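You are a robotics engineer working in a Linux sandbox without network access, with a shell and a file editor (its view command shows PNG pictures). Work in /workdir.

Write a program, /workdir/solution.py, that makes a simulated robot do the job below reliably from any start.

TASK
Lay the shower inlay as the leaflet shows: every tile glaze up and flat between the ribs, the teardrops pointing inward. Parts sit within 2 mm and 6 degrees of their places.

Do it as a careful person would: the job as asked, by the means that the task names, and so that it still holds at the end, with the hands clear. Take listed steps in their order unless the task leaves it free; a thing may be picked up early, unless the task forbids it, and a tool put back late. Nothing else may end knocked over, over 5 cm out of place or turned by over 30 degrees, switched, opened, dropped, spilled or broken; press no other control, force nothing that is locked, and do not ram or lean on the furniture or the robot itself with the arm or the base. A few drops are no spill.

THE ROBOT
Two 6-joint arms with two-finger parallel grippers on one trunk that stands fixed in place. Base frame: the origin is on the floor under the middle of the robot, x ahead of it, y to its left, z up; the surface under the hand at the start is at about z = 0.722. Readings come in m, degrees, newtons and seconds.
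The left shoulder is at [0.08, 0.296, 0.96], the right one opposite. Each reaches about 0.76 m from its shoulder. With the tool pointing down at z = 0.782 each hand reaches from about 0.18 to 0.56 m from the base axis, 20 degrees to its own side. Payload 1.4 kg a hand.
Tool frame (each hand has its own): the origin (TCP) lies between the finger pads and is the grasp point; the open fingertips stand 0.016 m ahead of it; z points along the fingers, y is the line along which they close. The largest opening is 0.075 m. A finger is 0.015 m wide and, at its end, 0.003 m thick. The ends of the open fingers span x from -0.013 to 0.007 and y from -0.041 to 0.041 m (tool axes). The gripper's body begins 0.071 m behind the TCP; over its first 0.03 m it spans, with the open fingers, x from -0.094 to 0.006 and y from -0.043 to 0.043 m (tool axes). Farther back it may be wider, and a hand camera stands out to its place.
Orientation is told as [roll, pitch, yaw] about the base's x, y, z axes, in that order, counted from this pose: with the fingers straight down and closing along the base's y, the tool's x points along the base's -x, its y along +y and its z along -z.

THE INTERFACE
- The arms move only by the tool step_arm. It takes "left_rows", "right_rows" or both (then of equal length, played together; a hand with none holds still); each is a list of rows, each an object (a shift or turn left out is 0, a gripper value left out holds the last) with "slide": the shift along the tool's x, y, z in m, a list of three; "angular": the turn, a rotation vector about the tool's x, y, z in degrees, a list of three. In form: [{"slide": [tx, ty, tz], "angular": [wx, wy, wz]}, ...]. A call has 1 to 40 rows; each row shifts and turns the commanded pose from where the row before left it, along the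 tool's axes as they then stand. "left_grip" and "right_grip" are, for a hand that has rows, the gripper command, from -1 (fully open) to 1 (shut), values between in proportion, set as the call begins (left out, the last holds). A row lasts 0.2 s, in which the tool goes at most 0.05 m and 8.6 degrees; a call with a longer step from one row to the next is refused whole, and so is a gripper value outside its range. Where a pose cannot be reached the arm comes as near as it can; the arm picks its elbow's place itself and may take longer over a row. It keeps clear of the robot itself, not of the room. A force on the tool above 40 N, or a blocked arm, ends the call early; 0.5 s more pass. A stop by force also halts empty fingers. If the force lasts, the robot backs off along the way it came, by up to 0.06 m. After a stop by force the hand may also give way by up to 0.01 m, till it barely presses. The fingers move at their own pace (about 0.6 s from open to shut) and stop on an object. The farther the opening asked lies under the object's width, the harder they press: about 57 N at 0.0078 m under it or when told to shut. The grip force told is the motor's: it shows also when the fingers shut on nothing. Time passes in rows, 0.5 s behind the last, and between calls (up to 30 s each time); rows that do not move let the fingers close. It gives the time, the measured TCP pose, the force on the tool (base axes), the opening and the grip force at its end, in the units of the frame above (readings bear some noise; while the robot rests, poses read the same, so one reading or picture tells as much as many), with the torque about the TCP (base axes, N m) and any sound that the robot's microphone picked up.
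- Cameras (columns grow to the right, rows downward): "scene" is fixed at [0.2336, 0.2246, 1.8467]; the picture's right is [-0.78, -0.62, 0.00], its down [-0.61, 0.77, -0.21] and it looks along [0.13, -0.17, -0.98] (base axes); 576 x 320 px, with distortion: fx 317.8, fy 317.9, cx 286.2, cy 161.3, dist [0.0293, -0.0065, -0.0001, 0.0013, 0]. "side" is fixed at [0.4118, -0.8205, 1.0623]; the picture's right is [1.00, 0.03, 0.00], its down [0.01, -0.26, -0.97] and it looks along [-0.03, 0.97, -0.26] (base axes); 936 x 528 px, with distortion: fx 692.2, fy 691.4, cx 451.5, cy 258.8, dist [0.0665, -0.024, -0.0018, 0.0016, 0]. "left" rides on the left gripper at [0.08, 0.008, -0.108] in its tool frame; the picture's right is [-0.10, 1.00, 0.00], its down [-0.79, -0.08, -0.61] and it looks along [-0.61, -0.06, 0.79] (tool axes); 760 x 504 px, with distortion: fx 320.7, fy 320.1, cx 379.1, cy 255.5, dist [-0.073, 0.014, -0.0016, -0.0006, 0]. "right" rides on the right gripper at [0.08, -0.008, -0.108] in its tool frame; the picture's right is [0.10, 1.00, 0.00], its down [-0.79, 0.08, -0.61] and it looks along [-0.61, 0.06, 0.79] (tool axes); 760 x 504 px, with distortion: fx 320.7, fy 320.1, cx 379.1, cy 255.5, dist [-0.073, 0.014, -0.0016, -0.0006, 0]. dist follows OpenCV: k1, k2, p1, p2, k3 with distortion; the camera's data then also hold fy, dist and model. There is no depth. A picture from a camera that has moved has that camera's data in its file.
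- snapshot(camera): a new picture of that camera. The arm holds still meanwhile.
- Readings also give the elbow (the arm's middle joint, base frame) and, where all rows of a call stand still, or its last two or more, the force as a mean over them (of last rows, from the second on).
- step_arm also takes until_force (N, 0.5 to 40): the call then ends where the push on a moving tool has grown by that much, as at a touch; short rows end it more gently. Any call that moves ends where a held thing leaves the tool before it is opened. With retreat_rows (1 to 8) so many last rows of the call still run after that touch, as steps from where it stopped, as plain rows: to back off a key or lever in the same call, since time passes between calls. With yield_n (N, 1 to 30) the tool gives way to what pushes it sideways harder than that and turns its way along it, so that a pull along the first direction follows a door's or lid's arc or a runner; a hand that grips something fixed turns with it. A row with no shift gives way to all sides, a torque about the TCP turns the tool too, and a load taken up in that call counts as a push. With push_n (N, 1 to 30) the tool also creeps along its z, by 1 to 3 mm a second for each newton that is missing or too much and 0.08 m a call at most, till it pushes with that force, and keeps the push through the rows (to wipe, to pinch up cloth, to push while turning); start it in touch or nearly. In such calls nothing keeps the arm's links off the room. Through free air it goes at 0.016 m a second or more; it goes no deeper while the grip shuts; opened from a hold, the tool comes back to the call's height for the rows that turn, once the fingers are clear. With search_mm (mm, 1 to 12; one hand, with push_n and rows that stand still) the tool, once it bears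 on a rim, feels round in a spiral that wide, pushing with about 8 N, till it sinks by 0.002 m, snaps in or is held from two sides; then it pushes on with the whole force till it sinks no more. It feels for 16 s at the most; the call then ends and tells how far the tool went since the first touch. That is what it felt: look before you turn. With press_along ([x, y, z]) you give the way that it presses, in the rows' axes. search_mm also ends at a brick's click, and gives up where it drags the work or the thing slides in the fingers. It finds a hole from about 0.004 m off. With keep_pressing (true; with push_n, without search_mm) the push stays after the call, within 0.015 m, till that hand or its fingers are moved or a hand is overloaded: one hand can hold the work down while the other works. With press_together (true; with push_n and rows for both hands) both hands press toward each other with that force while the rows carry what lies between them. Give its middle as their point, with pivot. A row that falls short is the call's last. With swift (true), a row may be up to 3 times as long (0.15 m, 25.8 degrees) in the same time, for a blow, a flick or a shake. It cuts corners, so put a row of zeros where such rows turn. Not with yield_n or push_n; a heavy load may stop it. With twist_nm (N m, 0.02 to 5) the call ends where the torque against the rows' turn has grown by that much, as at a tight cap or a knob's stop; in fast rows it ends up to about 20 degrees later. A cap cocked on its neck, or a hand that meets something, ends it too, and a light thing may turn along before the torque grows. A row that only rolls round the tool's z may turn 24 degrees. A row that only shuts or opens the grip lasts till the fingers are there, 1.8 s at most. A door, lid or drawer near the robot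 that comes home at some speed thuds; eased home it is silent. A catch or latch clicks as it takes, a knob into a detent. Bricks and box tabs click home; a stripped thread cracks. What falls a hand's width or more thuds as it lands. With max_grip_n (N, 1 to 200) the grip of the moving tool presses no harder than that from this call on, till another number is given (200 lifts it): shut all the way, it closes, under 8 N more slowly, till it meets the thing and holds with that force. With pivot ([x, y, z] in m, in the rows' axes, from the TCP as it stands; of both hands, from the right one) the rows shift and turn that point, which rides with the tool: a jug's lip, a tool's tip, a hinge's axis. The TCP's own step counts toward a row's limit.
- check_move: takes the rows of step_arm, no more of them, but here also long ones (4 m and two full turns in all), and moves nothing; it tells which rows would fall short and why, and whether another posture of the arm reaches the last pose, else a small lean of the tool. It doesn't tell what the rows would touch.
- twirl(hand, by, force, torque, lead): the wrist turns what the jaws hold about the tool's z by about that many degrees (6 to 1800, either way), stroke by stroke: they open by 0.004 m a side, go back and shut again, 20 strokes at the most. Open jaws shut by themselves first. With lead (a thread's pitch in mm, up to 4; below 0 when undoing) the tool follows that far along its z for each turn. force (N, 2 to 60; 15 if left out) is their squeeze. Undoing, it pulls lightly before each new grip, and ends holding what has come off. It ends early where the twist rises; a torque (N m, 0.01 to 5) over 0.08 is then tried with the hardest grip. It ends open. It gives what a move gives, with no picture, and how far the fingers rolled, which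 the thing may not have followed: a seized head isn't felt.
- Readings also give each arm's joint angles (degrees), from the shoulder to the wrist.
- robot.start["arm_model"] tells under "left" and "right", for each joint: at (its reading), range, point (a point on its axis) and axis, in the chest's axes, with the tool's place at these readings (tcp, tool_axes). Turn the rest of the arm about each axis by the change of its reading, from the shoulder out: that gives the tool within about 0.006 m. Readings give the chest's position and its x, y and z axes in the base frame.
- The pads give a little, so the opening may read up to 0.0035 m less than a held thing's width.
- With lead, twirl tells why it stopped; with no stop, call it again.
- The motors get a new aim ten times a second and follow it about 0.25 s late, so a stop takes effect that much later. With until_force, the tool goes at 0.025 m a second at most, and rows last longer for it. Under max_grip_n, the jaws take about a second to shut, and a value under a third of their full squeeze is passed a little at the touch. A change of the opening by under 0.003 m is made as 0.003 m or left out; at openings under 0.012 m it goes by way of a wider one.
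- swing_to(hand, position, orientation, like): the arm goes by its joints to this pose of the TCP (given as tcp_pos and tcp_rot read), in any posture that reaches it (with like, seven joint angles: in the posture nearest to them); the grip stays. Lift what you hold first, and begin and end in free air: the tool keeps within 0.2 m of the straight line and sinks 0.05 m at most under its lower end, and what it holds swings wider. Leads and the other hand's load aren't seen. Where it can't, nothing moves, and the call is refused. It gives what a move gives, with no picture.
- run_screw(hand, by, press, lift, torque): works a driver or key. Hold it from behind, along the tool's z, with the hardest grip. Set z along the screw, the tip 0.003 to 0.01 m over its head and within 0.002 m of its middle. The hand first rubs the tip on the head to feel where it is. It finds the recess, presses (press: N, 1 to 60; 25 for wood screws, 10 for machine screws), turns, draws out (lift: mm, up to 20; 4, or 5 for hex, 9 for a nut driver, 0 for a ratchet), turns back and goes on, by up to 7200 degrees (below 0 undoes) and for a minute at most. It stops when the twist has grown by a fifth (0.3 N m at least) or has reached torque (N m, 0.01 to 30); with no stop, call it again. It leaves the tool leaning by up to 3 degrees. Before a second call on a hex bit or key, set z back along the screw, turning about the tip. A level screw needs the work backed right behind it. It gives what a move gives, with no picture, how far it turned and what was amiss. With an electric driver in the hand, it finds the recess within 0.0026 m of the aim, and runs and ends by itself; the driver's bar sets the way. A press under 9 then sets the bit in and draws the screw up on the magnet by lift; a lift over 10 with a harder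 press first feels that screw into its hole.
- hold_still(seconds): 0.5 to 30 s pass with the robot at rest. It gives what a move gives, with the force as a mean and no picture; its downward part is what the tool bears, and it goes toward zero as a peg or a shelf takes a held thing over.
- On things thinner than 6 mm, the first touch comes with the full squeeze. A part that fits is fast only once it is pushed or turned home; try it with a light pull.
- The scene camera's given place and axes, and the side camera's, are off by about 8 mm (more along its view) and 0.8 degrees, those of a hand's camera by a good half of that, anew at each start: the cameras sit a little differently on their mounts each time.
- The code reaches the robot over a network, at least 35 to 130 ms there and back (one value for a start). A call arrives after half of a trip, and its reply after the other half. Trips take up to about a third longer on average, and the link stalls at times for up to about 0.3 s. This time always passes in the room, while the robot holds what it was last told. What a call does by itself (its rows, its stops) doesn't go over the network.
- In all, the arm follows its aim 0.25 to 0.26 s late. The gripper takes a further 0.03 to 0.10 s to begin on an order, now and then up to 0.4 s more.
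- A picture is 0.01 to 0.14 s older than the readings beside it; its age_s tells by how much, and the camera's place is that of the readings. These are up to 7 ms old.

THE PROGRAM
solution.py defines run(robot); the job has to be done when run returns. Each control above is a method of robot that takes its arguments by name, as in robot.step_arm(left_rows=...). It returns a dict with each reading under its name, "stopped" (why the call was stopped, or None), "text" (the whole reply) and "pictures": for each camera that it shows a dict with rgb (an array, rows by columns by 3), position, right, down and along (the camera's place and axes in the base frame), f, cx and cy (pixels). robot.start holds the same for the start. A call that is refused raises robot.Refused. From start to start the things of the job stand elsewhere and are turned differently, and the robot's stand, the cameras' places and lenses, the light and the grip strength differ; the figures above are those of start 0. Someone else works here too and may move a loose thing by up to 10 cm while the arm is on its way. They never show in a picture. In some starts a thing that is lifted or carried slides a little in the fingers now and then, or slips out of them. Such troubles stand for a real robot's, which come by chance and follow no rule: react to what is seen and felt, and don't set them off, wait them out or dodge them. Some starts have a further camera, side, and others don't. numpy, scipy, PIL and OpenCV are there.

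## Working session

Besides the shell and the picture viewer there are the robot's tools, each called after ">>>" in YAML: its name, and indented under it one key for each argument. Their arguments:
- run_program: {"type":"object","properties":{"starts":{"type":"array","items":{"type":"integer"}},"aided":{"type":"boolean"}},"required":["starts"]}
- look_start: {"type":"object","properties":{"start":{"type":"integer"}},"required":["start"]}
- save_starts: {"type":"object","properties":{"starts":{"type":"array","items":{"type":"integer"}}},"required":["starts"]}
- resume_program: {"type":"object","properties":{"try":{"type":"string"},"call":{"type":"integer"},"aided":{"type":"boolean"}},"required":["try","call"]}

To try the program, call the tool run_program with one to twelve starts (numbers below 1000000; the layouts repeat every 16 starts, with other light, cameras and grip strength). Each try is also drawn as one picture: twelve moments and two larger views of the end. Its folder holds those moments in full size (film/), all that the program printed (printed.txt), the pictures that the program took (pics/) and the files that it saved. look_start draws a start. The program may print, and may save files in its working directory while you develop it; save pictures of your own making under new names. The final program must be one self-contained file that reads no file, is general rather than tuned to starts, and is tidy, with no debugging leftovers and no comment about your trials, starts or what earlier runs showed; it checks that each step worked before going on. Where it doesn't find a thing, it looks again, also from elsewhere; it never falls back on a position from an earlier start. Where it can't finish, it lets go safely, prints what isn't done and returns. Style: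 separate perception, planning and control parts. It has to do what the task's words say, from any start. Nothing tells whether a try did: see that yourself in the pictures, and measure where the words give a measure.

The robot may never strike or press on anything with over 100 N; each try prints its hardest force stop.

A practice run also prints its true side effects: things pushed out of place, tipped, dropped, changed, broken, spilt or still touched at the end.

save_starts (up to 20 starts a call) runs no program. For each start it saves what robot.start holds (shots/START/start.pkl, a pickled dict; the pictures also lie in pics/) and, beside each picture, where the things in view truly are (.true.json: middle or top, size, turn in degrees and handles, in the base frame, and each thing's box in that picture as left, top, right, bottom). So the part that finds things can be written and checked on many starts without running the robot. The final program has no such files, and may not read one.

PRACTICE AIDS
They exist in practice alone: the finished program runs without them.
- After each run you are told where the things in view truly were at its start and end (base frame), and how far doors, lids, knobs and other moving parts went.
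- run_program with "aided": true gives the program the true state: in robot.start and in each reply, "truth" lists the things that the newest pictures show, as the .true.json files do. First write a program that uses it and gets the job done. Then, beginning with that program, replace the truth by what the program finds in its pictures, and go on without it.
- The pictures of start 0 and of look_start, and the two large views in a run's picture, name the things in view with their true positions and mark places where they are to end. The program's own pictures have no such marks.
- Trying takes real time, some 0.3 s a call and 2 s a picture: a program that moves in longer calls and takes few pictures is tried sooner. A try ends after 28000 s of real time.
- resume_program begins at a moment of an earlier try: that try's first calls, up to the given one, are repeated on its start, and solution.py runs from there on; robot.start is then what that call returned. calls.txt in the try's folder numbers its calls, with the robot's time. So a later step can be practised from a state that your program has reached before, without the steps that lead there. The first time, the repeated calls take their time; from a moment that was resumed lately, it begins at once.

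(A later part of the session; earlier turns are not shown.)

```bash
cd /workdir && cat src/30_vision.py
```

```text
# ======================================================================================
# Perception: pictures and edge fits
# ======================================================================================

OPPONENT = np.array([[0.2, 0.2, 0.2], [0.7, -0.7, 0.0], [0.3, 0.3, -0.6]], np.float32)
TONES = np.array(list(COLOURS.values())) @ OPPONENT.T
GLAZES = [MATERIALS.index(kind) for kind in SHAPES]


def camera_pose(picture):
    u, _, vt = np.linalg.svd(np.c_[picture["right"], picture["down"], picture["along"]])
    return pose(u @ vt, picture["position"])


def pick_pixels(image, pixels):
    pixels = pixels.astype(np.float32)
    return cv2.remap(image, pixels, None, cv2.INTER_CUBIC, borderMode=cv2.BORDER_REPLICATE)


def tints(rgb):
    """Logarithms of red over green, of blue over green and of green."""
    red, green, blue = np.moveaxis(np.log(np.maximum(rgb, 0, dtype=np.float32) + 8), -1, 0)
    return np.stack([red - green, blue - green, green], -1)


def wood_tint(rgb):
    samples, tint = tints(rgb), tints(np.array(COLOURS["wood"]))
    for width in (0.15, 0.12, 0.1, 0.08):
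        near = samples[norm(samples[:, :2] - tint[:2]) < width]
        tint = np.median(near, axis=0) if len(near) > 200 else tint
    return tint


def finger_outlines(opening):
    return [(FINGER + [0, opening / 2, 0]) * [1, side, 1] for side in (-1, 1)]


class View:
    """A hand camera's picture, with the hand's pose and how uncertain that pose is."""

    def __init__(self, picture, hand, covariance, mount, opening):
        self.rgb = np.asarray(picture["rgb"])
        self.tones = cv2.GaussianBlur(self.rgb.astype(np.float32) @ OPPONENT.T, (0, 0), 0.6)
        self.focal = np.array([picture["f"], picture.get("fy", picture["f"])])
        self.centre = np.array([picture["cx"], picture["cy"]])
        self.distortion = list(picture.get("dist", [0] * 4))[:4]
        self.hand, self.covariance = hand, covariance
        self.mount, self.opening = mount, opening
        self.free = self._beside_gripper()
        self.wood = wood_tint(self.rgb[::6, ::6][self.free[::6, ::6]])
        self.sure = self.on_tray = False
        self.surprise, self.bodies = 0.0, []

    def camera(self):
        return self.hand @ self.mount

    def project(self, points):
        """Pixels of points given in the camera's frame."""
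        k1, k2, p1, p2 = self.distortion
        depth = np.maximum(points[..., 2], 1e-3)
        x, y = np.clip(points[..., 0] / depth, -2, 2), np.clip(points[..., 1] / depth, -2, 2)
        r = x * x + y * y
        gain = 1 + r * (k1 + r * k2) + 2 * (p1 * y + p2 * x)
        return np.stack([x * gain + p2 * r, y * gain + p1 * r], -1) * self.focal + self.centre

    def pixels_of(self, points):
        return self.project(apply(invert(self.camera()), points))

    def is_free(self, pixels):
        last = np.array(self.free.shape[::-1]) - 1
        index = np.clip(np.round(pixels).astype(int), 0, last)
        return self.free[index[..., 1], index[..., 0]]

    def tints_at(self, points):
        """The tints, less the wood's, at a list of points, and which of these points show."""
        pixels = self.pixels_of(points)
        return tints(pick_pixels(self.rgb, pixels[:, None])[:, 0]) - self.wood, self.is_free(pixels)

    def _beside_gripper(self):
        covered = np.zeros(self.rgb.shape[:2], np.uint8)
        covered[[0, -1]] = covered[:, [0, -1]] = 1
        half = max(self.opening / 2 + 25 * MM, 50 * MM)
        body = np.array([[-4 * MM, -half, 70 * MM], [-4 * MM, half, 70 * MM],
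                         [60 * MM, half, 110 * MM], [60 * MM, -half, 110 * MM]])
        for outline in finger_outlines(self.opening) + [body]:
            if outline is not body:
                outline = np.r_[outline, outline[[-1, 0]] + [50 * MM, 0, 35 * MM]]
            pixels = self.project(apply(invert(self.mount), outline))
            cv2.fillPoly(covered, [np.round(pixels).astype(np.int32)], 1)
        return cv2.dilate(covered, cv2.getStructuringElement(cv2.MORPH_ELLIPSE, (7, 7))) == 0


def first_hits(solids, directions):
    """For rays (x, y, 1) from the camera: the index of the nearest solid, or -1, and its depth."""
    order = np.argsort(directions[:, 0])
    rays = np.c_[directions[order], np.ones(len(order))]
    across = rays[:, 0].copy()
    depth, hit = np.full(len(rays), np.inf), np.full(len(rays), -1)
    for number, (solid, frame) in enumerate(solids):
        corners = apply(frame, solid.corners)
        if corners[:, 2].max() < 0.01:
            continue
        outline = corners[:, :2] / np.maximum(corners[:, 2:], 1e-3)
        low, high = outline.min(0), outline.max(0)
        first, last = np.searchsorted(across, (low[0], high[0]))
        down = rays[first:last, 1]
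        near = first + np.flatnonzero((down >= low[1]) & (down <= high[1]))
        if not len(near):
            continue
        normals = solid.planes[:, :3] @ frame[:3, :3].T
        slope = normals @ rays[near].T + 1e-12
        reach = (normals @ frame[:3, 3] - solid.planes[:, 3])[:, None] / slope
        enter = np.where(slope < 0, reach, 0).max(0)
        closer = (enter < np.where(slope > 0, reach, np.inf).min(0)) & (enter < depth[near])
        depth[near[closer]], hit[near[closer]] = enter[closer], number
    hit[order], depth[order] = hit.copy(), depth.copy()
    return hit, depth


def solids_of(bodies, camera):
    frames = [invert(camera) @ body.pose for body in bodies]
    return [(solid, frame) for body, frame in zip(bodies, frames) for solid in body.model.solids]


def materials_of(solids, hit):
    return np.array([solid.material for solid, _ in solids] + [MATERIALS.index("wood")])[hit]


class Edges:
    """The points at which the fitted bodies should show an edge in a view."""

    STEP = 3.0
    PROBES = np.array([-1.6, -0.3, 0.5, 2.0])

    def __init__(self, view, fitted, others):
        bodies = list(fitted) + list(others)
        solids = solids_of(bodies, view.camera())
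        first = np.cumsum([0] + [len(body.model.solids) for body in bodies])
        rows = np.concatenate([self._outline(view, body.model, solids[first[k]][1], k, first[k])
                               for k, body in enumerate(fitted)])
        probes = rows[:, 6:8] + self.PROBES[:, None, None] * rows[:, 8:10] / view.focal[0]
        hit = first_hits(solids, probes.reshape(-1, 2))[0].reshape(4, -1)
        material = materials_of(solids, hit)
        rimmed = np.isin(material[1], GLAZES) & (hit[2] == hit[1] - 1)
        clean = ((hit[1] == rows[:, 11]) & (material[0] == material[1])
                 & (material[1] != material[2]) & ((material[2] == material[3]) | rimmed))
        rows = rows[clean]
        self.points, self.tangents, self.outward = rows[:, :3], rows[:, 3:6], rows[:, 8:10]
        self.owner, _, self.edge = rows[:, 10:].astype(int).T
        self.inside, self.outside = material[1::2, clean]

    def _outline(self, view, model, frame, owner, first):
        sight = invert(frame)[:3, 3] - model.points
        rim = np.flatnonzero((sight * model.left).sum(1) * (sight * model.right).sum(1) < 0)
        points = apply(frame, model.points[rim])
        tangents = model.tangents[rim] @ frame[:3, :3].T
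        pixels = view.project(points)
        scale = norm(view.project(points + tangents * MM) - pixels) / MM + 1e-9
        stride = np.clip(np.round(self.STEP / scale / model.SPACING), 1, 99)
        keep = ((points[:, 2] > 0.02) & view.is_free(pixels) & (model.rank[rim] % stride == 0)
                & (model.to_corner[rim] * scale > 1.8))
        rim, points, tangents = rim[keep], points[keep], tangents[keep]
        normal = np.cross(points, tangents)
        bulge = (model.left[rim] + model.right[rim]) @ frame[:3, :3].T
        outward = unit(normal[:, :2]) * np.sign((normal * bulge).sum(1))[:, None]
        return np.c_[points, tangents, points[:, :2] / points[:, 2:], outward,
                     np.full(len(rim), owner), first + model.solid[rim], model.edge[rim]]

    def place(self, frames, vectors, shifted=True):
        """Carry each point or direction by the frame of the body that it belongs to."""
        own = np.array(frames)[self.owner]
        return np.einsum("nij,nj->ni", own[:, :3, :3], vectors) + own[:, :3, 3] * shifted


def search_edges(view, pixels, normals, contrast, reach):
    """How far along each normal a step of the given colour contrast lies, and how clear it is."""
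    steps = np.arange(-reach - 1.5, reach + 1.51, 0.5)
    line = pixels[:, None] + steps[:, None] * normals[:, None]
    along = (normals @ [[0, 1], [-1, 0]])[:, None]
    profile = sum(pick_pixels(view.tones, line + k * along) for k in (-1, 0, 1)) / 3
    level = np.einsum("ntc,nc->nt", profile, unit(contrast))
    fall = level[:, :-4] - level[:, 4:]
    before, here, after = fall[:, :-2], fall[:, 1:-1], fall[:, 2:]
    steps = steps[3:-3]
    merit = here * (here >= before) * (here >= after) * np.exp(-0.5 * (steps / reach) ** 2)
    best = np.arange(len(pixels)), merit.argmax(1)
    bend = np.minimum(before[best] - 2 * here[best] + after[best], -1e-6)
    offset = steps[best[1]] + np.clip(0.25 * (before[best] - after[best]) / bend, -0.5, 0.5)
    clarity = np.clip((here[best] / np.maximum(norm(contrast), 30) - 0.08) / 0.22, 0, 1)
    return offset, clarity * (merit.max(1) > 0)


def match_edges(view, edges, pixels, normals, reach):
    """Search for a model's edges. A glaze may shine, and what lies beside it may be in shadow."""
    inside, outside = TONES[edges.inside], TONES[edges.outside]
    glazed, on_wood = np.isin(edges.inside, GLAZES), edges.outside == MATERIALS.index("wood")
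    within, beyond = pick_pixels(view.tones, pixels + np.multiply.outer((-reach - 1.5, reach + 1.5), normals))
    inside[glazed] = within[glazed]
    outside[glazed & on_wood] *= np.clip(beyond[:, :1] / outside[:, :1], 0.2, 1.4)[glazed & on_wood]
    offset, clarity = search_edges(view, pixels, normals, inside - outside, reach)
    near = np.flatnonzero(glazed & ~on_wood)
    if len(near):
        shadow, depth = search_edges(view, pixels[near], normals[near], (inside - outside / 4)[near], reach)
        better = (depth > clarity[near] + 0.3) | (depth > 0.7) & (np.abs(shadow) < np.abs(offset[near]) - 0.5)
        offset[near[better]], clarity[near[better]] = shadow[better], depth[better]
    return pixels + offset[:, None] * normals, clarity


def pixel_gradient(view, points, normals):
    base = view.project(points)
    return np.stack([((view.project(points + 1e-6 * axis) - base) * normals).sum(1) * 1e6
                     for axis in np.eye(3)], 1)


def fit(view, bodies, others=(), reaches=(6, 4, 2.5, 2), hold_camera=False):
    """Move the hand and the bodies, each within its spread, till their edges meet the picture's.

    The unknowns are the hand's twist and, for each body, its twist and an offset in pixels
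    that takes up the blur. Sets each body's score: the share of its edges that was found, in
    which a short edge counts as much as a long one.
    """
    count = 6 + 7 * len(bodies)
    prior = np.zeros((count, count))
    prior[:6, :6] = np.eye(6) * 1e14 if hold_camera else np.linalg.inv(view.covariance)
    for k, body in enumerate(bodies):
        deviation = np.r_[np.full(6, 1e-7) if body.spread is None else body.spread, 0.2]
        block = slice(6 + 7 * k, 13 + 7 * k)
        axes = np.eye(7)
        axes[:3, :3] = axes[3:6, 3:6] = (view.hand if body.in_hand else body.pose)[:3, :3]
        prior[block, block] = axes @ np.diag(deviation ** -2.0) @ axes.T
        body.score, body.seen = 0.0, 0
    hand_before, poses_before = view.hand, [body.pose for body in bodies]
    free = np.array([not body.in_hand for body in bodies])
    state, edges = np.zeros(count), None
    for turn, reach in enumerate(reaches):
        if turn % 2 == 0:
            edges = Edges(view, bodies, others)
        if len(edges.owner) < 4:
            return
        frames = [invert(view.camera()) @ body.pose for body in bodies]
        if turn % 2 == 0:
            local = edges.place(invert(frames), edges.points)
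            tangents = edges.tangents
        points = edges.place(frames, local)
        pixels = view.project(points)
        normals = unit(view.project(points + 1e-5 * tangents) - pixels) @ [[0, 1], [-1, 0]]
        normals *= np.sign((normals * edges.outward).sum(1))[:, None]
        found, clarity = match_edges(view, edges, pixels, normals, reach)
        for step in range(4):
            camera = view.camera()
            world = edges.place([body.pose for body in bodies], local)
            points = apply(invert(camera), world)
            miss = ((found - view.project(points)) * normals).sum(1) - state[12::7][edges.owner]
            weight = clarity / (1 + (miss / max(0.5, 0.5 * reach * 0.6 ** step)) ** 2)
            slope = pixel_gradient(view, points, normals) @ camera[:3, :3].T
            origins = np.array([body.pose[:3, 3] for body in bodies])[edges.owner]
            by_hand = -np.c_[np.cross(world - view.hand[:3, 3], slope), slope]
            by_body = np.c_[np.cross(world - origins, slope), slope, np.ones(len(miss))]
            jacobian = np.c_[by_hand * free[edges.owner, None], by_body]
            normal, pull = prior.copy(), -prior @ state
            for k in np.unique(edges.owner):
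                own = edges.owner == k
                index = np.r_[:6, 6 + 7 * k:13 + 7 * k]
                weighted = jacobian[own].T * weight[own]
                normal[np.ix_(index, index)] += weighted @ jacobian[own]
                pull[index] += weighted @ miss[own]
            state += np.linalg.solve(normal, pull)
            view.hand = displace(hand_before, state[:6])
            for k, body in enumerate(bodies):
                body.pose = displace(poses_before[k], state[6 + 7 * k:])
                if body.in_hand:
                    body.pose = view.hand @ invert(hand_before) @ body.pose
    if not hold_camera:
        view.covariance = np.linalg.inv(normal)[:6, :6]
    for k, body in enumerate(bodies):
        own = edges.owner == k
        share = np.minimum(6 / np.bincount(edges.edge[own])[edges.edge[own]], 1)
        body.seen = own.sum()
        body.score = (clarity * (np.abs(miss) < 1))[own] @ share / max(share.sum(), 1)


def finger_points(opening):
    """Points along both fingers' outlines, and the outlines' directions there."""
    points, tangents = [], []
    for side, outline in zip((-1, 1), finger_outlines(opening)):
        for start, end, count in zip(outline, outline[1:], (18, 5, 2, 10, 14)):
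            part = np.arange(1, count + 1)[:, None] / (count + 1)
            points.append(start + part * (end - start))
            tangents.append(np.tile(side * (end - start), (count, 1)))
    return np.concatenate(points), unit(np.concatenate(tangents))


def find_mount(views):
    """The camera's pose on the hand, from the fingers' outlines at several openings."""
    def outline(view, frame):
        points, tangents = finger_points(view.opening)
        seen = apply(frame, points)
        pixels = view.project(seen)
        along = view.project(apply(frame, points + 1e-5 * tangents)) - pixels
        return seen, pixels, unit(along) @ [[0, -1], [1, 0]]

    nominal = invert(views[0].mount)
    lateral, depth = np.arange(-14, 14.1, 1) * MM, np.arange(-32, 32.1, 2) * MM
    grid = np.array(list(itertools.product(lateral, lateral, depth)))
    merit = 0
    for view in views:
        seen, _, normals = outline(view, nominal)
        light = cv2.GaussianBlur(np.minimum(view.tones[..., 0], 70), (0, 0), 1.5)
        pixels = view.project(seen[::2] + grid[:, None]).astype(np.float32)
        for axis, gradient in enumerate(np.gradient(light)[::-1]):
            merit = merit + cv2.remap(gradient, pixels, None, cv2.INTER_LINEAR) @ normals[::2, axis]
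    state = np.r_[0, 0, 0, grid[merit.argmax()]]
    prior = np.diag(np.r_[[0.5 * DEG] * 3, [8 * MM] * 3] ** -2.0)
    for reach in (4, 3, 3, 2, 2, 2):
        frame = displace(nominal, state)
        normal, pull, hits = prior.copy(), -prior @ state, []
        for view in views:
            seen, pixels, normals = outline(view, frame)
            darker = np.tile([-40.0, 0, 0], (len(seen), 1))
            miss, clarity = search_edges(view, pixels, normals, darker, reach)
            slope = pixel_gradient(view, seen, normals)
            jacobian = np.c_[np.cross(seen - frame[:3, 3], slope), slope]
            weighted = jacobian.T * 4 * clarity / (1 + (2 * miss / reach) ** 2)
            normal += weighted @ jacobian
            pull += weighted @ miss
            hits.append(clarity * (np.abs(miss) < 0.8))
        state += np.linalg.solve(normal, pull)
    return invert(displace(nominal, state)), np.mean(hits)
```

```bash
cd /workdir && cat src/45_world.py
```

```text
# ======================================================================================
# Perception: what is known of the table
# ======================================================================================

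class Slot:
    """A place in the tray, the kind of tile that the leaflet puts there, and the tile that it has.

    Its state is "empty", "unsure" (not looked at since the tile was touched), "perched" (the
    tile rests on a rib) or "seated".
    """

    def __init__(self, kind, u, v, turn=0.0):
        self.kind, self.local = kind, flat(u, v, 0, turn)
        self.tile, self.state = None, "empty"
        self.nudges = self.failures = 0

    def __str__(self):
        return "{} tile at ({:.0f}, {:.0f}) mm in the tray".format(self.kind, *self.local[:2, 3] / MM)


def leaflet_steps():
    signs = list(itertools.product((1, -1), repeat=2))
    return [
        [Slot("green", s * CHANNEL, 0, 90 * DEG) for s in (1, -1)],
        [Slot("red", 0, s * PITCH / 2) for s in (1, -1)],
        [Slot("white", 0, s * 1.5 * PITCH) for s in (1, -1)]
        + [Slot("white", s * PITCH, t * PITCH / 2) for s, t in signs],
        [Slot("blue", s * PITCH, t * 1.5 * PITCH, np.arctan2(-t, -s)) for s, t in signs],
        [Slot("black", s * PITCH / 2, t * PITCH, 45 * DEG) for s, t in signs]
        + [Slot("yellow", s * PITCH / 2, 0, 45 * DEG) for s in (1, -1)],
    ]


def share_in_view(view, tile):
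    points = side_points(tile.shape, 8)[1::2].reshape(-1, 2)
    points = np.r_[points, points * 0.5]
    return face_tints(view, tile, points)[1].mean()


def sight_range(view, points):
    """The camera's distance from points, counted longer for a slanting sight."""
    sight = view.camera()[:3, 3] - points
    return norm(sight) ** 2 / np.maximum(sight[..., 2], 0.01)


def on_the_table(where):
    return flat(*where[:2, 3], TABLE, angles_of(where)[0])


def overlap(one, other):
    return gap_between(one.footprint(), other.footprint()) < -3 * MM


def agree(bodies):
    """Whether a fair part of these bodies' edges was found in the picture."""
    found = sum(body.score * body.seen for body in bodies)
    return found > max(12, 0.4 * sum(body.seen for body in bodies))


class World:
    """The tray, its slots and the loose tiles, kept up to date from the hands' pictures."""

    LAID = spread(0.2, 0.5, 0.45, 0.15)
    LOOSE = spread(0.15, 2, 3, 0.15)
    ASTRAY = spread(1, 2, 2, 0.6)
    HELD = np.array([0.2 * DEG, 0.4 * DEG, 0.3 * DEG, 2 * MM, 0.3 * MM, 0.4 * MM])
    SLID = HELD * [2, 5, 1, 1.5, 1, 3]
    CELLS = np.array([(x, y, TABLE) for x in np.arange(0.2, 0.8, 0.04) for y in np.arange(-0.6, 0.61, 0.04)])
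    NUDGES = 4

    def __init__(self):
        self.tray, self.loose, self.mirages = None, [], []
        self.handled = set()
        self.steps = leaflet_steps()
        self.slots = [slot for step in self.steps for slot in step]
        self.doubt = np.zeros(len(self.CELLS))

    def having(self, state):
        return [slot for slot in self.slots if slot.state == state]

    def missing(self):
        """The kinds of which fewer tiles are known than slots are left."""
        wanted = Counter(slot.kind for slot in self.having("empty"))
        return set(wanted - Counter(tile.kind for tile in self.loose))

    def stray(self):
        """The topmost of the wanted tiles that lie on the tray or on something else, or None."""
        kinds = [slot.kind for slot in self.having("empty")]
        strays = [tile for tile in self.loose if tile.kind in kinds and not tile.on_table()]
        return max(strays, key=Tile.top, default=None)

    def farthest(self):
        """The table is free of other things up to this far ahead."""
        return 0.56 if self.tray is None else self.tray.pose[0, 3] + 0.22

    def expect(self, slot):
        """Note that a tile should now sit in this slot."""
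        slot.tile, slot.state = Tile(slot.kind, self.place_of(slot)), "unsure"

    def judge(self, slot, seating):
        """Note what the pictures have shown of a slot; a tile that has been nudged is doubted less."""
        perched, turn = seating.perched(0.02 - 0.05 * slot.nudges), seating.wrong_turn()
        tile = perched or seating.seated[0]
        if seating.is_there() and not turn and (not perched or slot.nudges < self.NUDGES):
            slot.tile, slot.state = tile, "perched" if perched else "seated"
            return
        slot.tile, slot.state = None, "empty"
        slot.failures += 1
        if seating.is_there():
            self.loose.append(tile.twin(tile.pose @ flat(0, 0, 0, turn)))
        else:
            self.suspect(tile.middle(), 0.05, 5)

    def _add_stray(self, tile):
        """A tile that has only just missed a slot of its kind is perched there; any other is loose."""
        period = 2 * np.pi / (1 if tile.kind == "blue" else SYMMETRY[tile.shape])
        for slot in self.having("empty"):
            offset = invert(self.place_of(slot)) @ tile.pose
            turn = angles_of(offset)[0]
            miss = norm(offset[:2, 3]) + abs(wrap(turn, period)) * tile.length / 2
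            if slot.kind == tile.kind and miss < 8 * MM and slot.nudges < self.NUDGES and not tile.fallen:
                slot.tile = tile.twin(tile.pose @ flat(0, 0, 0, wrap(turn, period) - turn))
                slot.state = "perched"
                return
        self.loose.append(tile)

    def suspect(self, point, radius, weight=1.0):
        """Note that a tile may lie near this point."""
        self.doubt += weight * np.exp(-0.5 * (norm((self.CELLS - point)[:, :2]) / radius) ** 2)

    def least_known(self):
        """The point round which a missing tile most likely lies; asking again gives another."""
        nearness = np.exp(-0.5 * (norm(self.CELLS[:, None] - self.CELLS) / 0.07) ** 2)
        self.doubt *= np.abs(self.CELLS[:, 0] - self.tray.pose[0, 3] - 0.05) < 0.21
        best = (nearness @ self.doubt).argmax()
        self.doubt *= 1 - 0.5 * nearness[best]
        return self.CELLS[best]

    def place_of(self, slot):
        return self.tray.pose @ slot.local

    def laid(self):
        return [slot.tile for slot in self.slots if slot.tile]

    def bodies(self):
        return [self.tray] + self.laid() + self.loose

    def find_tray(self, hand):
        """Fix the hand's pose by the tray; its first sighting sets the frame for both hands.

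        The ribs repeat, so a pose's merit is the count of edge points found less those missed.
        """
        view = hand.view()
        start, covariance = view.hand, view.covariance

        def attempt(guess, reaches):
            tray = self.tray or Body(TRAY_MODEL, flat(*guess[:2, 3], FLOOR, angles_of(guess)[0]))
            turn = angles_of(invert(guess) @ tray.pose)[0]
            guess = guess @ flat(0, 0, 0, turn - wrap(turn, np.pi))
            view.hand, view.covariance = tray.pose @ invert(guess) @ start, covariance
            fit(view, [tray], reaches=reaches)
            return tray.seen * (2 * tray.score - 1), start @ invert(view.hand) @ tray.pose

        def best(guesses, reaches):
            return max((attempt(guess, reaches) for guess in guesses), key=lambda result: result[0])

        _, seen = best(guess_trays(view), (12, 10, 8, 6, 4, 2.5))
        lattice = itertools.product((-PITCH, 0, PITCH), repeat=2)
        merit, seen = best([seen @ shift(u, v) for u, v in lattice], (3, 2))
        if merit < 480:
            return False
        if self.tray is None:
            self.tray = Body(TRAY_MODEL, flat(*seen[:2, 3], FLOOR, angles_of(seen)[0]))
            self.suspect(seen[:3, 3], 0.3)
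        attempt(seen, (3, 2))
        hand.calibration.learn(view)
        return True

    def look(self, hand, search=False):
        """Take a picture, and fit the hand, its load and the loose tiles to it."""
        view = hand.view()
        twins = self._locate(view, hand, (7, 5, 3, 2))
        if not view.sure or view.surprise > 40:
            hand.wait()
            view = hand.view()
            twins = self._locate(view, hand, (7, 5, 3, 2))
        if not view.sure:
            twins = self._locate(view, hand, (16, 12, 9, 6, 4, 2.5))
        if view.sure:
            hand.calibration.learn(view)
        if hand.load:
            self._follow_load(view, hand)
        for tile, twin in twins.items():
            tile.score = twin.score * view.sure * (twin.seen >= 8)
            if tile.score > 0.7 and sight_range(view, tile.middle()) < max(tile.range, 0.3):
                tile.pose = on_the_table(twin.pose) if tile.on_table() else twin.pose
                tile.range = sight_range(view, tile.middle())
        if search:
            self._take_in(view, twins)
        return view

    def _locate(self, view, hand, reaches):
        """Fit the hand to the known things; gives the loose tiles in view with their fitted twins."""
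        view.hand, view.covariance = forecast, covariance = hand.where(), hand.calibration.uncertainty()
        marks = [Body(TRAY_MODEL, self.tray.pose)]
        marks += [slot.tile.twin(spread=self.LAID if slot.state == "seated" else self.ASTRAY)
                  for slot in self.slots if slot.tile and share_in_view(view, slot.tile) > 0]
        twins = {tile: tile.twin(spread=self.LOOSE if tile.on_table() else self.ASTRAY)
                 for tile in self.loose if share_in_view(view, tile) > 0.2}
        view.bodies = bodies = marks + list(twins.values())
        if hand.load:
            hand.load.pose = view.hand @ hand.grip
        fit(view, bodies + [hand.load] * bool(hand.load), reaches=reaches)
        view.sure = agree(bodies)
        view.on_tray = view.sure and agree(marks)
        if not view.sure:
            view.hand, view.covariance = forecast, covariance
        change = twist_between(forecast, view.hand)
        view.surprise = change @ np.linalg.solve(covariance, change)
        return twins

    def _follow_load(self, view, hand):
        """Measure how a tile sits in the fingers: at the first look, and again if it has slid."""
        best, bonus = hand.load, 0.12 if hand.grip_seen else -1
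        best.pose = view.hand @ hand.grip
        trials = [(0, self.HELD)] + [(slide * MM, self.SLID) for slide in (0, 4, -4, 9, -9)]
        for slide, deviation in trials:
            if best.score + bonus > 0.87:
                break
            twin = self._fit_load(view, best.twin(view.hand @ shift(slide) @ hand.grip, deviation))
            if twin.seen >= 8 and twin.score > best.score + bonus:
                best, bonus = twin, 0.12 * (deviation is self.HELD)
        slide = slide_to_end(view, best) if best.shape == "strip" else None
        if slide and 2 * MM < abs(slide) < 30 * MM:
            best = self._fit_load(view, best.twin(best.pose @ shift(slide), self.HELD))
        hand.load.pose, hand.load.score = best.pose, best.score
        hand.grip, hand.grip_seen = invert(view.hand) @ best.pose, True

    def _fit_load(self, view, tile):
        tile.in_hand = True
        fit(view, [tile], self.bodies(), reaches=(4, 3, 2, 2), hold_camera=True)
        return tile

    def _take_in(self, view, twins):
        """Drop the tiles that have left their places, and add or renew those that the view shows."""
        shows = [view.is_free(view.pixels_of(self.CELLS + [x, y, 0])) for x, y in circle(0.03, 4)]
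        quality = np.clip((0.62 - sight_range(view, self.CELLS)) / 0.25, 0, 1)
        self.doubt *= 1 - 0.85 * np.all(shows, axis=0) * quality
        for tile, twin in twins.items():
            covered = tile.on_table() and (self.missing() & self.handled or self._under_stray(tile))
            if (tile.score < 0.45 and share_in_view(view, tile) > 0.7
                    and sight_range(view, tile.middle()) < 0.5 and not covered):
                self.lose(tile)
                view.bodies.remove(twin)
        for new in find_tiles(view, self.tray):
            new.pose = on_the_table(new.pose)
            new.range = sight_range(view, new.middle()) / max(share_in_view(view, new), 0.1)
            rivals = [tile for tile in self.loose if overlap(tile, new)]
            nearer = all(new.range < 1.2 * tile.range and tile.on_table() for tile in rivals)
            if nearer and self._real(view, new):
                self.loose = [tile for tile in self.loose if tile not in rivals] + [new]
                view.bodies = [body for body in view.bodies if body not in map(twins.get, rivals)] + [new]
        for kind in self.missing() & self.handled if view.sure else ():
            stray = find_stray(view, kind)
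            if stray and self._real(view, stray):
                self._add_stray(stray)

    def _under_stray(self, tile):
        return any(overlap(tile, other) for other in self.loose if not other.on_table())

    def _real(self, view, tile):
        """Whether a find is not a laid tile, the tape on the table's edge, or where the fingers met nothing."""
        top = apply(invert(view.camera()) @ tile.pose, [(0, 0, tile.height)])
        behind = first_hits(solids_of(self.laid(), view.camera()), top[:, :2] / top[:, 2:])[1] < top[:, 2]
        on_edge = tile.shape == "strip" and tile.footprint()[:, 0].max() < self.tray.pose[0, 3] - 0.12
        return not (behind[0] or on_edge or any(norm(tile.middle() - point) < 8 * MM for point in self.mirages))

    def lose(self, tile):
        self.loose = [other for other in self.loose if other is not tile]
        self.suspect(tile.middle(), 0.07, 2)

    def nearest(self, tile, within):
        """The loose tile of the same kind that now lies where this one was, or None."""
        alike = [(norm(other.middle() - tile.middle()), k) for k, other in enumerate(self.loose)
                 if other.kind == tile.kind]
        return self.loose[min(alike)[1]] if alike and min(alike)[0] < within else None

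    def obstacles(self, but=None):
        """Outlines and top heights of what stands on the table."""
        parts = [(TRAY_OUTLINE, RIDGE)] + [(outline, RIM) for outline in BARS + TRIANGLES]
        return ([(carry_outline(self.tray.pose, outline), FLOOR + height) for outline, height in parts]
                + [(tile.footprint(), tile.top()) for tile in self.loose + self.laid() if tile is not but])
```

```bash
cd /workdir && cat src/65_plans.py
```

```text
# ======================================================================================
# Planning: grasps, transfers and drags
# ======================================================================================

DEPTHS = {"octagon": 5 * MM, "dot": 5 * MM, "strip": 6.5 * MM}
RELEASE = 5 * MM
LOWEST = 6 * MM
STRIP_ROLLS = np.array([0, 4, -4, 8, -8, 12, -12, 16, -16]) * DEG
# A fallen strip is let go tilted past its balance; this is its pose then, from the upright one.
RIGHTING = (shift(0, SIZES["strip"][1] / 2, MM) @ pose(attitude(0.0, 0.0, 57 * DEG))
            @ shift(0, SIZES["strip"][2] / 2))


def grasp_pose(shape, face, lean, offset, roll, opening, depth):
    """The hand in the tile's frame, with the part of the pads that touches centred on it."""
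    _, width, height = SIZES[shape]
    bearing = depth * (1 / np.tan(max(21 * DEG + lean, 21 * DEG)) - np.tan(lean)) / 3
    bearing += 2 * MM * max(-lean / (21 * DEG), 0)
    sine, cosine = abs(np.sin(roll)), np.cos(roll)
    wanted = depth * (1 - cosine) + width / 2 * sine
    possible = (height - depth - (opening / 2 + 3 * MM) * sine - 1.2 * MM) / cosine
    middle = flat(0, 0, 0, face * 2 * np.pi / SYMMETRY[shape]) @ shift(-offset - bearing, 0, height - depth)
    return middle @ pose(attitude(0.0, 0.0, roll)) @ pose(attitude(0.0, lean), (0, 0, -min(wanted, possible)))


class Grasps:
    """The ways to take a tile of one shape, by style, face and hold.

    The hold (lean and offset) lasts till the tile is set down. The style (roll, opening and
    depth) matters only for taking it, as the tile turns flush with the pads.
    """

    def __init__(self, shape):
        width, depth = SIZES[shape][1], DEPTHS[shape]
        if shape == "strip":
            offsets = np.array([45, 60, 75, 90]) * MM
            styles = [(roll * DEG, width + play * MM, depth, (roll / 14) ** 2 + (13 - play) / 10)
                      for roll in (0, 8, -8, 15, -15, 21, -21, 26, -26) for play in (13, 9)]
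        else:
            offsets = [0.0]
            styles = [(0.0, width + play * MM, part * depth, (13 - play) / 12 + 5 * (1 - part))
                      for play in (13, 7) for part in (1, 0.65)]
        holds = list(itertools.product(np.arange(-15, 41, 5) * DEG, offsets))
        self.poses = np.array([[[grasp_pose(shape, face, *hold, *style[:3]) for hold in holds]
                                for face in range(SYMMETRY[shape])] for style in styles])
        self.openings, self.style_costs = np.array(styles).T[[1, 3]]
        best, breadth = np.array((-5, 16) if shape == "strip" else (-12, 35)) * DEG
        self.hold_costs = np.array([((lean - best) / breadth) ** 2 + (offset / 0.08) ** 4
                                    for lean, offset in holds])


GRASPS = {shape: Grasps(shape) for shape in SIZES}


def settled_grip(hand_pose, tile, grasp):
    """The tile's pose in the hand once the pads have centred it and turned it flush."""
    face = attitude(angles_of(grasp)[0])[:, 1]
    grip = invert(hand_pose) @ tile.pose
    normal = grip[:3, :3] @ face
    spot = grasp[:3, 3] - face * (grasp[:3, 3] @ face)
    edges = apply(grip, [[*(spot + side * face * tile.width / 2)[:2], tile.height] for side in (-1, 1)])
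    turn = Rotation.from_rotvec(np.cross(normal, (0, 1, 0)) / np.sqrt(normal[1])).as_matrix()
    grip = about(edges[edges[:, 2].argmin()], pose(turn)) @ grip
    grip[1, 3] = 0
    return grip


class Stage:
    """A pose on a tile's way down, and how near a point of the tile has to come to its place.

    The limits are in millimetres along, across, below and above, and in degrees of tilt and yaw.
    A stage may begin with a push that brings the tile home against the rim.
    """

    def __init__(self, where, limits, point=(0, 0, 0), push=None):
        self.pose, self.point, self.push = where, shift(*point), push
        self.limits = np.array(limits) * [MM, MM, MM, MM, DEG, DEG]

    def correction(self, where, slack):
        """The change of pose that brings a tile nearer, or None if it is near enough."""
        here, limits = where @ self.point, self.limits * slack
        error = twist_between(here, self.pose @ self.point)
        axes = attitude(angles_of(self.pose)[0])
        miss = error[3:] @ axes
        if self.push is not None and abs(miss[0]) < limits[0]:
            miss[0] = 0
        tilt, level = norm(error[:2]), -limits[3] < miss[2] < limits[2]
        if level and norm(miss[:2] / limits[:2]) < 1 and tilt < limits[4] and abs(error[2]) < limits[5]:
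            return None
        error[:2] *= tilt > 0.55 * self.limits[4]
        error[3:] = axes @ (miss * [1, 1, not level])
        error *= np.where(np.abs(error) > np.repeat((DEG, 2 * MM), 3), 0.95, 0.7)
        return displace(here, error) @ invert(here)


def strip_stages(hand, goal, tray):
    """A strip's near end dips into the channel and slides home; then the strip comes level."""
    end = np.sign(invert(hand.grip)[0, 3])
    inward = np.sign((invert(goal) @ tray.pose)[1, 3])
    rolled = goal @ pose(attitude(0.0, 0.0, STRIP_ROLLS))
    margins = hand.margin(raised(rolled, 0.02) @ invert(hand.grip))
    roll = STRIP_ROLLS[np.argmax(np.minimum(margins, 7 * DEG))]
    tip = (end * hand.load.length / 2, 0, 0)

    def stage(height, back, aside, pitch, limits, push=None):
        turn = about(tip, pose(attitude(0.0, -end * pitch * DEG) @ attitude(0.0, 0.0, roll)))
        lift = height * MM + hand.load.width / 2 * abs(np.sin(roll))
        push = None if push is None else end * push * MM * goal[:3, 0]
        return Stage(goal @ shift(-end * back * MM, inward * aside * MM, lift) @ turn, limits, tip, push)

    return [stage(13, 4, 0.6, 4, (2, 1.0, 1.5, 3, 1.4, 0.4)),
            stage(3, 4, 0.2, 4, (3, 1.3, 2, 1.5, 1.4, 0.4)),
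            stage(3, -0.7, 0, 3.5, (1.5, 1.3, 2.5, 2, 1.6, 0.35), push=9),
            stage(1.2, -0.7, 0, 0, (2, 1.3, 1.5, 1.4, 1.2, 0.5), push=0)]


def descent(hand, plan, world):
    """The stages by which the tile in a hand comes down to where it is let go."""
    tile, goal = hand.load, plan.goal
    if plan.slot is None:
        return [Stage(raised(goal, 1.5 * MM), (4, 4, 1.5, 1.5, 2.5, 4))]
    if tile.shape == "strip":
        return strip_stages(hand, goal, world.tray)
    heights = np.arange(LOWEST, 13 * MM, 0.25 * MM)
    hands = np.array([raised(goal, height) for height in heights]) @ invert(hand.grip)
    gaps = clearance(hands, hand_points(tile.width + RELEASE), world.obstacles())
    height = heights[np.argmax(np.minimum(gaps, 1.5 * MM))]
    return [Stage(raised(goal, 14 * MM), (1.5, 1.5, 2.5, 4, 1.8, 2)),
            Stage(raised(goal, height), (0.55, 0.55, 1.2, 2, 1.8, 1.2))]


def drag_spot(tile, along, direction):
    """Where to press on a tile so that it does not tip; a strip is drawn sideways by its back edge."""
    heading = direction @ tile.pose[:2, :2]
    if tile.shape != "strip":
        return np.r_[heading * (tile.width / 2 - 14 * MM), tile.height]
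    hooked = abs(heading[1]) > 0.3
    return np.array([along, -np.sign(heading[1]) * hooked * (tile.width / 2 + 3 * MM), tile.height])


def dragged(tile, spot, step):
    """Where a tile comes when a fingertip that rests at a spot on it takes a small step."""
    arm = tile.pose[:2, :2] @ spot[:2]
    turn = (arm[0] * step[1] - arm[1] * step[0]) / ((tile.length / 3.7) ** 2 + arm @ arm)
    return tile.twin(shift(*step) @ about(apply(tile.pose, spot), flat(0, 0, 0, turn)) @ tile.pose)


class Transfer:
    """A hand takes a tile by a grasp and sets it down at a goal, in a slot or on the table."""

    def __init__(self, cost=np.inf, hand=None, tile=None, grasp=None, opening=None, goal=None):
        self.cost, self.hand, self.tile = cost, hand, tile
        self.grasp, self.opening, self.goal = grasp, opening, goal
        self.slot = self.end = None


class Drag:
    """A hand presses its shut fingertips on a tile and draws it along a way."""

    def __init__(self, cost=np.inf, hand=None, tile=None, contact=None, way=None):
        self.cost, self.hand, self.tile = cost, hand, tile
        self.contact, self.way, self.press = contact, way, 4 * MM
        self.slot, self.end = None, tile


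def cheapest(plans):
    return min(plans, key=lambda plan: plan.cost, default=Transfer())


class Planner:
    """Chooses the next tile, the hand and the way, for the world as it is now."""

    EASY = 4.0
    DETOUR = 1.5

    def __init__(self, world, hands):
        self.world, self.hands = world, hands
        self.random = np.random.default_rng(0)
        self.whim = 0.0

    def choose(self, slots):
        """The next thing to do toward filling these slots; its cost is infinite if there is none."""
        for slot in self.world.having("perched"):
            plan = self.nudge(slot)
            if np.isfinite(plan.cost):
                return plan
        stray, kinds = self.world.stray(), [slot.kind for slot in slots if slot.state == "empty"]
        tiles = [stray] if stray else [tile for tile in self.world.loose if tile.kind in kinds]
        slots = [slot for slot in self.world.having("empty") if slot.kind in [tile.kind for tile in tiles]]
        if not slots:
            return Transfer()
        places = [self.places(slot.kind, self.world.place_of(slot), stray) for slot in slots]
        table = [[self.transfer(tile, picks, *place)
                  if tile.kind == slot.kind and tile.kind in kinds and not tile.fallen
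                  else Transfer() for slot, place in zip(slots, places)]
                 for tile, picks in zip(tiles, map(self.picks, tiles))]
        costs = np.array([[min(plan.cost, 50 + 50 * (tile.kind != slot.kind))
                           + 0.3 * norm(tile.middle() - self.world.place_of(slot)[:3, 3])
                           + 10 * min(slot.failures, 3)
                           for slot, plan in zip(slots, row)] for tile, row in zip(tiles, table)])
        pairs = sorted(zip(*linear_sum_assignment(costs)), key=lambda pair: costs[pair])
        for i, j in pairs:
            plan = table[i][j]
            plan.slot = slots[j]
            if plan.cost > self.EASY and tiles[i].kind == slots[j].kind:
                plan = cheapest([plan, self.drag(tiles[i], places[j]), self.restage(tiles[i], places[j])])
            if np.isfinite(plan.cost):
                return plan
        return self.shove(stray) if stray else self.make_room(tiles[pairs[0][0]])

    def pose_costs(self, hand, hands, opening, obstacles, room):
        """What it costs to work at each pose: infinite out of reach or too near an obstacle."""
        costs = np.full(hands.shape[:-2], np.inf)
        chance = hand.arm.stretch(hands) < 0.03
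        hands = hands[chance]
        if len(hands):
            readings = hand.calibration.to_read(hands)
            margin = np.minimum(hand.arm.margin(readings), hand.arm.margin(raised(readings, 0.04)) + 3 * DEG)
            gap, trunk = clearance(hands, hand_points(opening), obstacles), trunk_clearance(readings)
            cost = (np.maximum(1 - margin / (20 * DEG), 0) ** 2 * 1.5 + np.maximum(0.02 - trunk, 0) * 100
                    + np.maximum(room + 2 * MM - gap, 0) / (4 * MM)
                    + self.whim * self.random.random(len(hands)))
            fits = (margin > 3 * DEG) & (gap > room) & (trunk > 3 * MM)
            fits &= jut(hands) < np.maximum(self.world.farthest(), hands[:, 0, 3] + 0.03)
            costs[chance] = np.where(fits, cost, np.inf)
        return costs

    def picks(self, tile, but=None):
        """For each hand, by face and hold: the cost and the style of the best way to take a tile."""
        grasps, obstacles = GRASPS[tile.shape], self.world.obstacles(but or tile)
        results = []
        for hand in self.hands:
            costs = np.empty(grasps.poses.shape[:3])
            for opening in set(grasps.openings):
                styles = grasps.openings == opening
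                hands = tile.pose @ grasps.poses[styles]
                costs[styles] = self.pose_costs(hand, hands, opening, obstacles, 1.8 * MM)
            costs += grasps.style_costs[:, None, None] + norm(tile.pose[:2, 3] - hand.arm.base[:2])
            results.append((costs.min(0), costs.argmin(0)))
        return results

    def places(self, kind, goal, but=None):
        """The goal and, for each hand, by face and hold: the cost of setting a tile down there."""
        shape, in_tray = SHAPES[kind], goal[2, 3] > FLOOR - MM
        rolls = STRIP_ROLLS if shape == "strip" and in_tray else np.zeros(1)
        above = raised(goal, (LOWEST + 2 * MM) * in_tray) @ pose(attitude(0.0, 0.0, rolls))
        hands, obstacles = above[:, None, None] @ GRASPS[shape].poses[0], self.world.obstacles(but)
        extra = (rolls[:, None, None] / (8 * DEG)) ** 2 + GRASPS[shape].hold_costs * (1 if in_tray else 0.1)
        return goal, [(self.pose_costs(hand, hands, SIZES[shape][1] + RELEASE, obstacles, MM) + extra).min(0)
                      for hand in self.hands]

    def transfer(self, tile, picks, goal, places):
        """The best way, over both hands and the turns at which the tile looks the same."""
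        grasps, count, plans = GRASPS[tile.shape], SYMMETRY[tile.shape], []
        for turn in range(1 if tile.kind == "blue" or tile.fallen else count):
            turned = goal @ flat(0, 0, 0, turn * 2 * np.pi / count)
            swing = abs(angles_of(invert(tile.pose) @ turned)[0])
            for hand, (taking, styles), setting in zip(self.hands, picks, places):
                total = taking + np.roll(setting, -turn, axis=0) + 0.2 * swing
                index = np.unravel_index(total.argmin(), total.shape)
                style = styles[index]
                plans.append(Transfer(total[index], hand, tile, grasps.poses[style][index],
                                      grasps.openings[style], turned))
        return cheapest(plans)

    def free_places(self, tile):
        """Poses on the table beside the tray where the tile would have room, the nearest first."""
        centre, others = self.world.tray.pose[:2, 3], self.world.obstacles(tile)
        offsets = itertools.product(np.arange(-0.08, 0.17, 0.03), np.arange(-0.54, 0.55, 0.03))
        for point in centre + sorted(offsets, key=lambda offset: norm(np.array(offset))):
            for yaw in np.arange(8 if tile.shape == "strip" or tile.kind == "blue" else 1) * 45 * DEG:
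                there = Tile(tile.kind, flat(*point, TABLE, yaw))
                outline = there.footprint()
                if (outline[:, 0].min() > centre[0] - 0.12 and np.abs(outline[:, 1]).max() < 0.56
                        and all(gap_between(outline, other) > 0.02 for other, _ in others)):
                    yield there

    def restage(self, tile, place, away_from=None):
        """Carry a tile to a free place from which it is easier to lay."""
        picks, plans = self.picks(tile), []
        if min(costs.min() for costs, _ in picks) == np.inf:
            return Transfer()
        spots = (there for there in self.free_places(tile)
                 if away_from is None or gap_between(there.footprint(), away_from.footprint()) > 0.08)
        for there in itertools.islice(spots, 240):
            goal = there.pose @ RIGHTING if tile.fallen else there.pose
            plan = self.transfer(tile, picks, *self.places(tile.kind, goal, tile))
            if np.isfinite(plan.cost):
                then = self.transfer(there, self.picks(there, tile), *place).cost
                plan.cost += self.DETOUR + (then if tile.on_table() and not tile.fallen else min(then, 20))
                plan.end = there
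                plans.append(plan)
            if len(plans) == 40:
                break
        return cheapest(plans)

    def aside(self, hand):
        """Set the tile in a hand down on the nearest free place that the hand reaches well."""
        tile, obstacles, plans = hand.load, self.world.obstacles(), []
        turns = pose(attitude(np.arange(8 if tile.shape != "strip" else 1) * 45 * DEG))
        for there in itertools.islice(self.free_places(tile), 400):
            goals = there.pose @ turns
            hands = raised(goals, MM) @ invert(hand.grip)
            costs = self.pose_costs(hand, hands, tile.width + RELEASE, obstacles, MM)
            goal = goals[costs.argmin()]
            plans.append(Transfer(costs.min() + 3 * norm((goal - tile.pose)[:2, 3]), hand, tile, goal=goal))
            plans[-1].end = tile.twin(goal)
        return cheapest(plans)

    def make_room(self, stuck):
        """Carry off the nearest neighbour of a tile that can be neither taken nor dragged."""
        others = [tile for tile in self.world.loose if tile is not stuck]
        for tile in sorted(others, key=lambda tile: gap_between(tile.footprint(), stuck.footprint()))[:4]:
            slots = [slot for slot in self.world.slots if slot.kind == tile.kind]
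            slot = min(slots, key=lambda slot: slot.state != "empty")
            plan = self.restage(tile, self.places(tile.kind, self.world.place_of(slot)), stuck)
            if np.isfinite(plan.cost):
                return plan
        return Transfer()

    def contact(self, tile, spot, way):
        """The best drag with the fingertips at this spot of a tile, by the hand's poses alone."""
        yaws, leans, rolls = np.array(list(itertools.product(
            range(-105, 106, 15), range(-10, 31, 10), (0, 15, -15, 30, -30, 40, -40, 48, -48, 55, -55)))).T * DEG
        point, obstacles, plans = apply(tile.pose, spot), self.world.obstacles(tile), []
        for hand in self.hands:
            out = point[:2] - hand.arm.base[:2]
            turns = attitude(np.arctan2(out[1], out[0]) + yaws, leans, rolls)
            lowest = np.outer(-np.sign(rolls), [0, 2.7 * MM, 0])
            hands = pose(turns, point - np.einsum("nij,nj->ni", turns, lowest))
            costs = (leans ** 2 + rolls ** 2) * 1.5 + 0.1 * np.abs(yaws) + norm(out)
            for there in (hands, shift(*way) @ hands):
                costs += self.pose_costs(hand, raised(there, 4 * MM), 0, obstacles, 2 * MM) / 2
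            plans.append(Drag(costs.min(), hand, tile, hands[costs.argmin()], way))
        return cheapest(plans)

    def nudge(self, slot):
        """Draw a tile that has come to rest on a rib into its pocket, by a spot that has far to go."""
        tile = slot.tile
        spots = circle(0.2, 16) * [tile.length, tile.width]
        points = carry_outline(tile.pose, spots)
        ways = carry_outline(self.world.place_of(slot), spots) - points
        best = np.argmax(norm(ways) - 0.2 * ((points - tile.pose[:2, 3]) * unit(ways)).sum(1))
        plan = self.contact(tile, np.r_[spots[best], tile.height], ways[best] + 2 * MM * unit(ways[best]))
        plan.slot, plan.press = slot, (2.5 + slot.nudges) * MM
        return plan

    def shove(self, tile):
        """Draw a tile that cannot be taken where it lies onto what it leans on."""
        plans = []
        for direction in circle(1, 12):
            spot = np.r_[-0.15 * tile.width * direction @ tile.pose[:2, :2], tile.height]
            plan = self.contact(tile, spot, 0.02 * direction)
            plan.cost += 8 * direction @ tile.pose[:2, 2] + self.random.random()
            plans.append(plan)
        return cheapest(plans)

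    def shortfall(self, tile):
        """By about how far a tile lies beyond an easy grasp."""
        spots = apply(tile.pose, np.outer(np.linspace(-1, 1, 5) * (tile.length - tile.width) / 3, (1, 0, 0)))
        outs = np.array([spots[:, :2] - hand.arm.base[:2] for hand in self.hands])
        return (norm(outs) - 0.56 - 0.04 * np.abs(unit(outs) @ tile.pose[:2, 0])).min()

    def slides(self, tile, spot, direction):
        """The ways that a tile can be dragged in this direction, each with where it ends."""
        centre = self.world.tray.pose[0, 3]
        others = [(other, min(gap_between(tile.footprint(), other), 6 * MM))
                  for other, _ in self.world.obstacles(tile)]
        start, ends = tile.footprint(), []
        for count in range(1, 10):
            tile = dragged(tile, spot, 0.01 * direction)
            outline = tile.footprint()
            if (outline[:, 0].min() < min(start[:, 0].min(), centre - 0.12)
                    or outline[:, 0].max() > max(start[:, 0].max() + 0.012, centre + 0.22)
                    or np.abs(outline[:, 1]).max() > max(np.abs(start[:, 1]).max(), 0.47)
                    or any(gap_between(outline, other) < least for other, least in others)):
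                break
            ends.append((0.01 * count * direction, tile))
        return ends[::-2]

    def drag(self, tile, place):
        """Drag a tile to where it is easier to take, or at least nearer."""
        options, now = [], self.shortfall(tile)
        alongs = np.array([-100, -55, 0, 55, 100]) * MM if tile.shape == "strip" else [0]
        for along, direction in itertools.product(alongs if tile.on_table() else [], circle(1, 12)):
            spot = drag_spot(tile, along, direction)
            for way, there in self.slides(tile, spot, direction):
                if self.shortfall(there) < max(now - 8 * MM, 0):
                    options.append((self.shortfall(there), spot, way, there))
        plans = []
        for short, spot, way, there in sorted(options, key=lambda option: option[0])[:80]:
            plan = self.contact(tile, spot, way)
            if np.isfinite(plan.cost):
                plan.end, then = there, self.transfer(there, self.picks(there, tile), *place).cost
                plan.cost = (2 * self.DETOUR + 0.3 * plan.cost + 5 * norm(way)
                             + min(then, 20 + 100 * max(short, 0)))
                plan.press += 3 * MM * (abs(spot[1]) > tile.width / 2)
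                plans.append(plan)
        return cheapest(plans)

    def viewpoint(self, hand, point, distance, yaw, lean=0.0):
        return viewpoint(hand, point, distance, yaw, lean, self.world.farthest())

    def lookout(self):
        """A hand and a pose that show the part of the table that is known least."""
        point = self.world.least_known()
        hand = min(self.hands, key=lambda hand: norm(point[:2] - hand.arm.base[:2]) + 0.08 * hand.parked)
        out = point[:2] - hand.arm.base[:2]
        yaw = np.arctan2(out[1], out[0]) + self.random.uniform(-70, 70) * DEG
        distance = self.random.uniform(0.2, 0.26) if self.world.handled else 0.29
        return hand, self.viewpoint(hand, point, distance, yaw, -5 * DEG)
```

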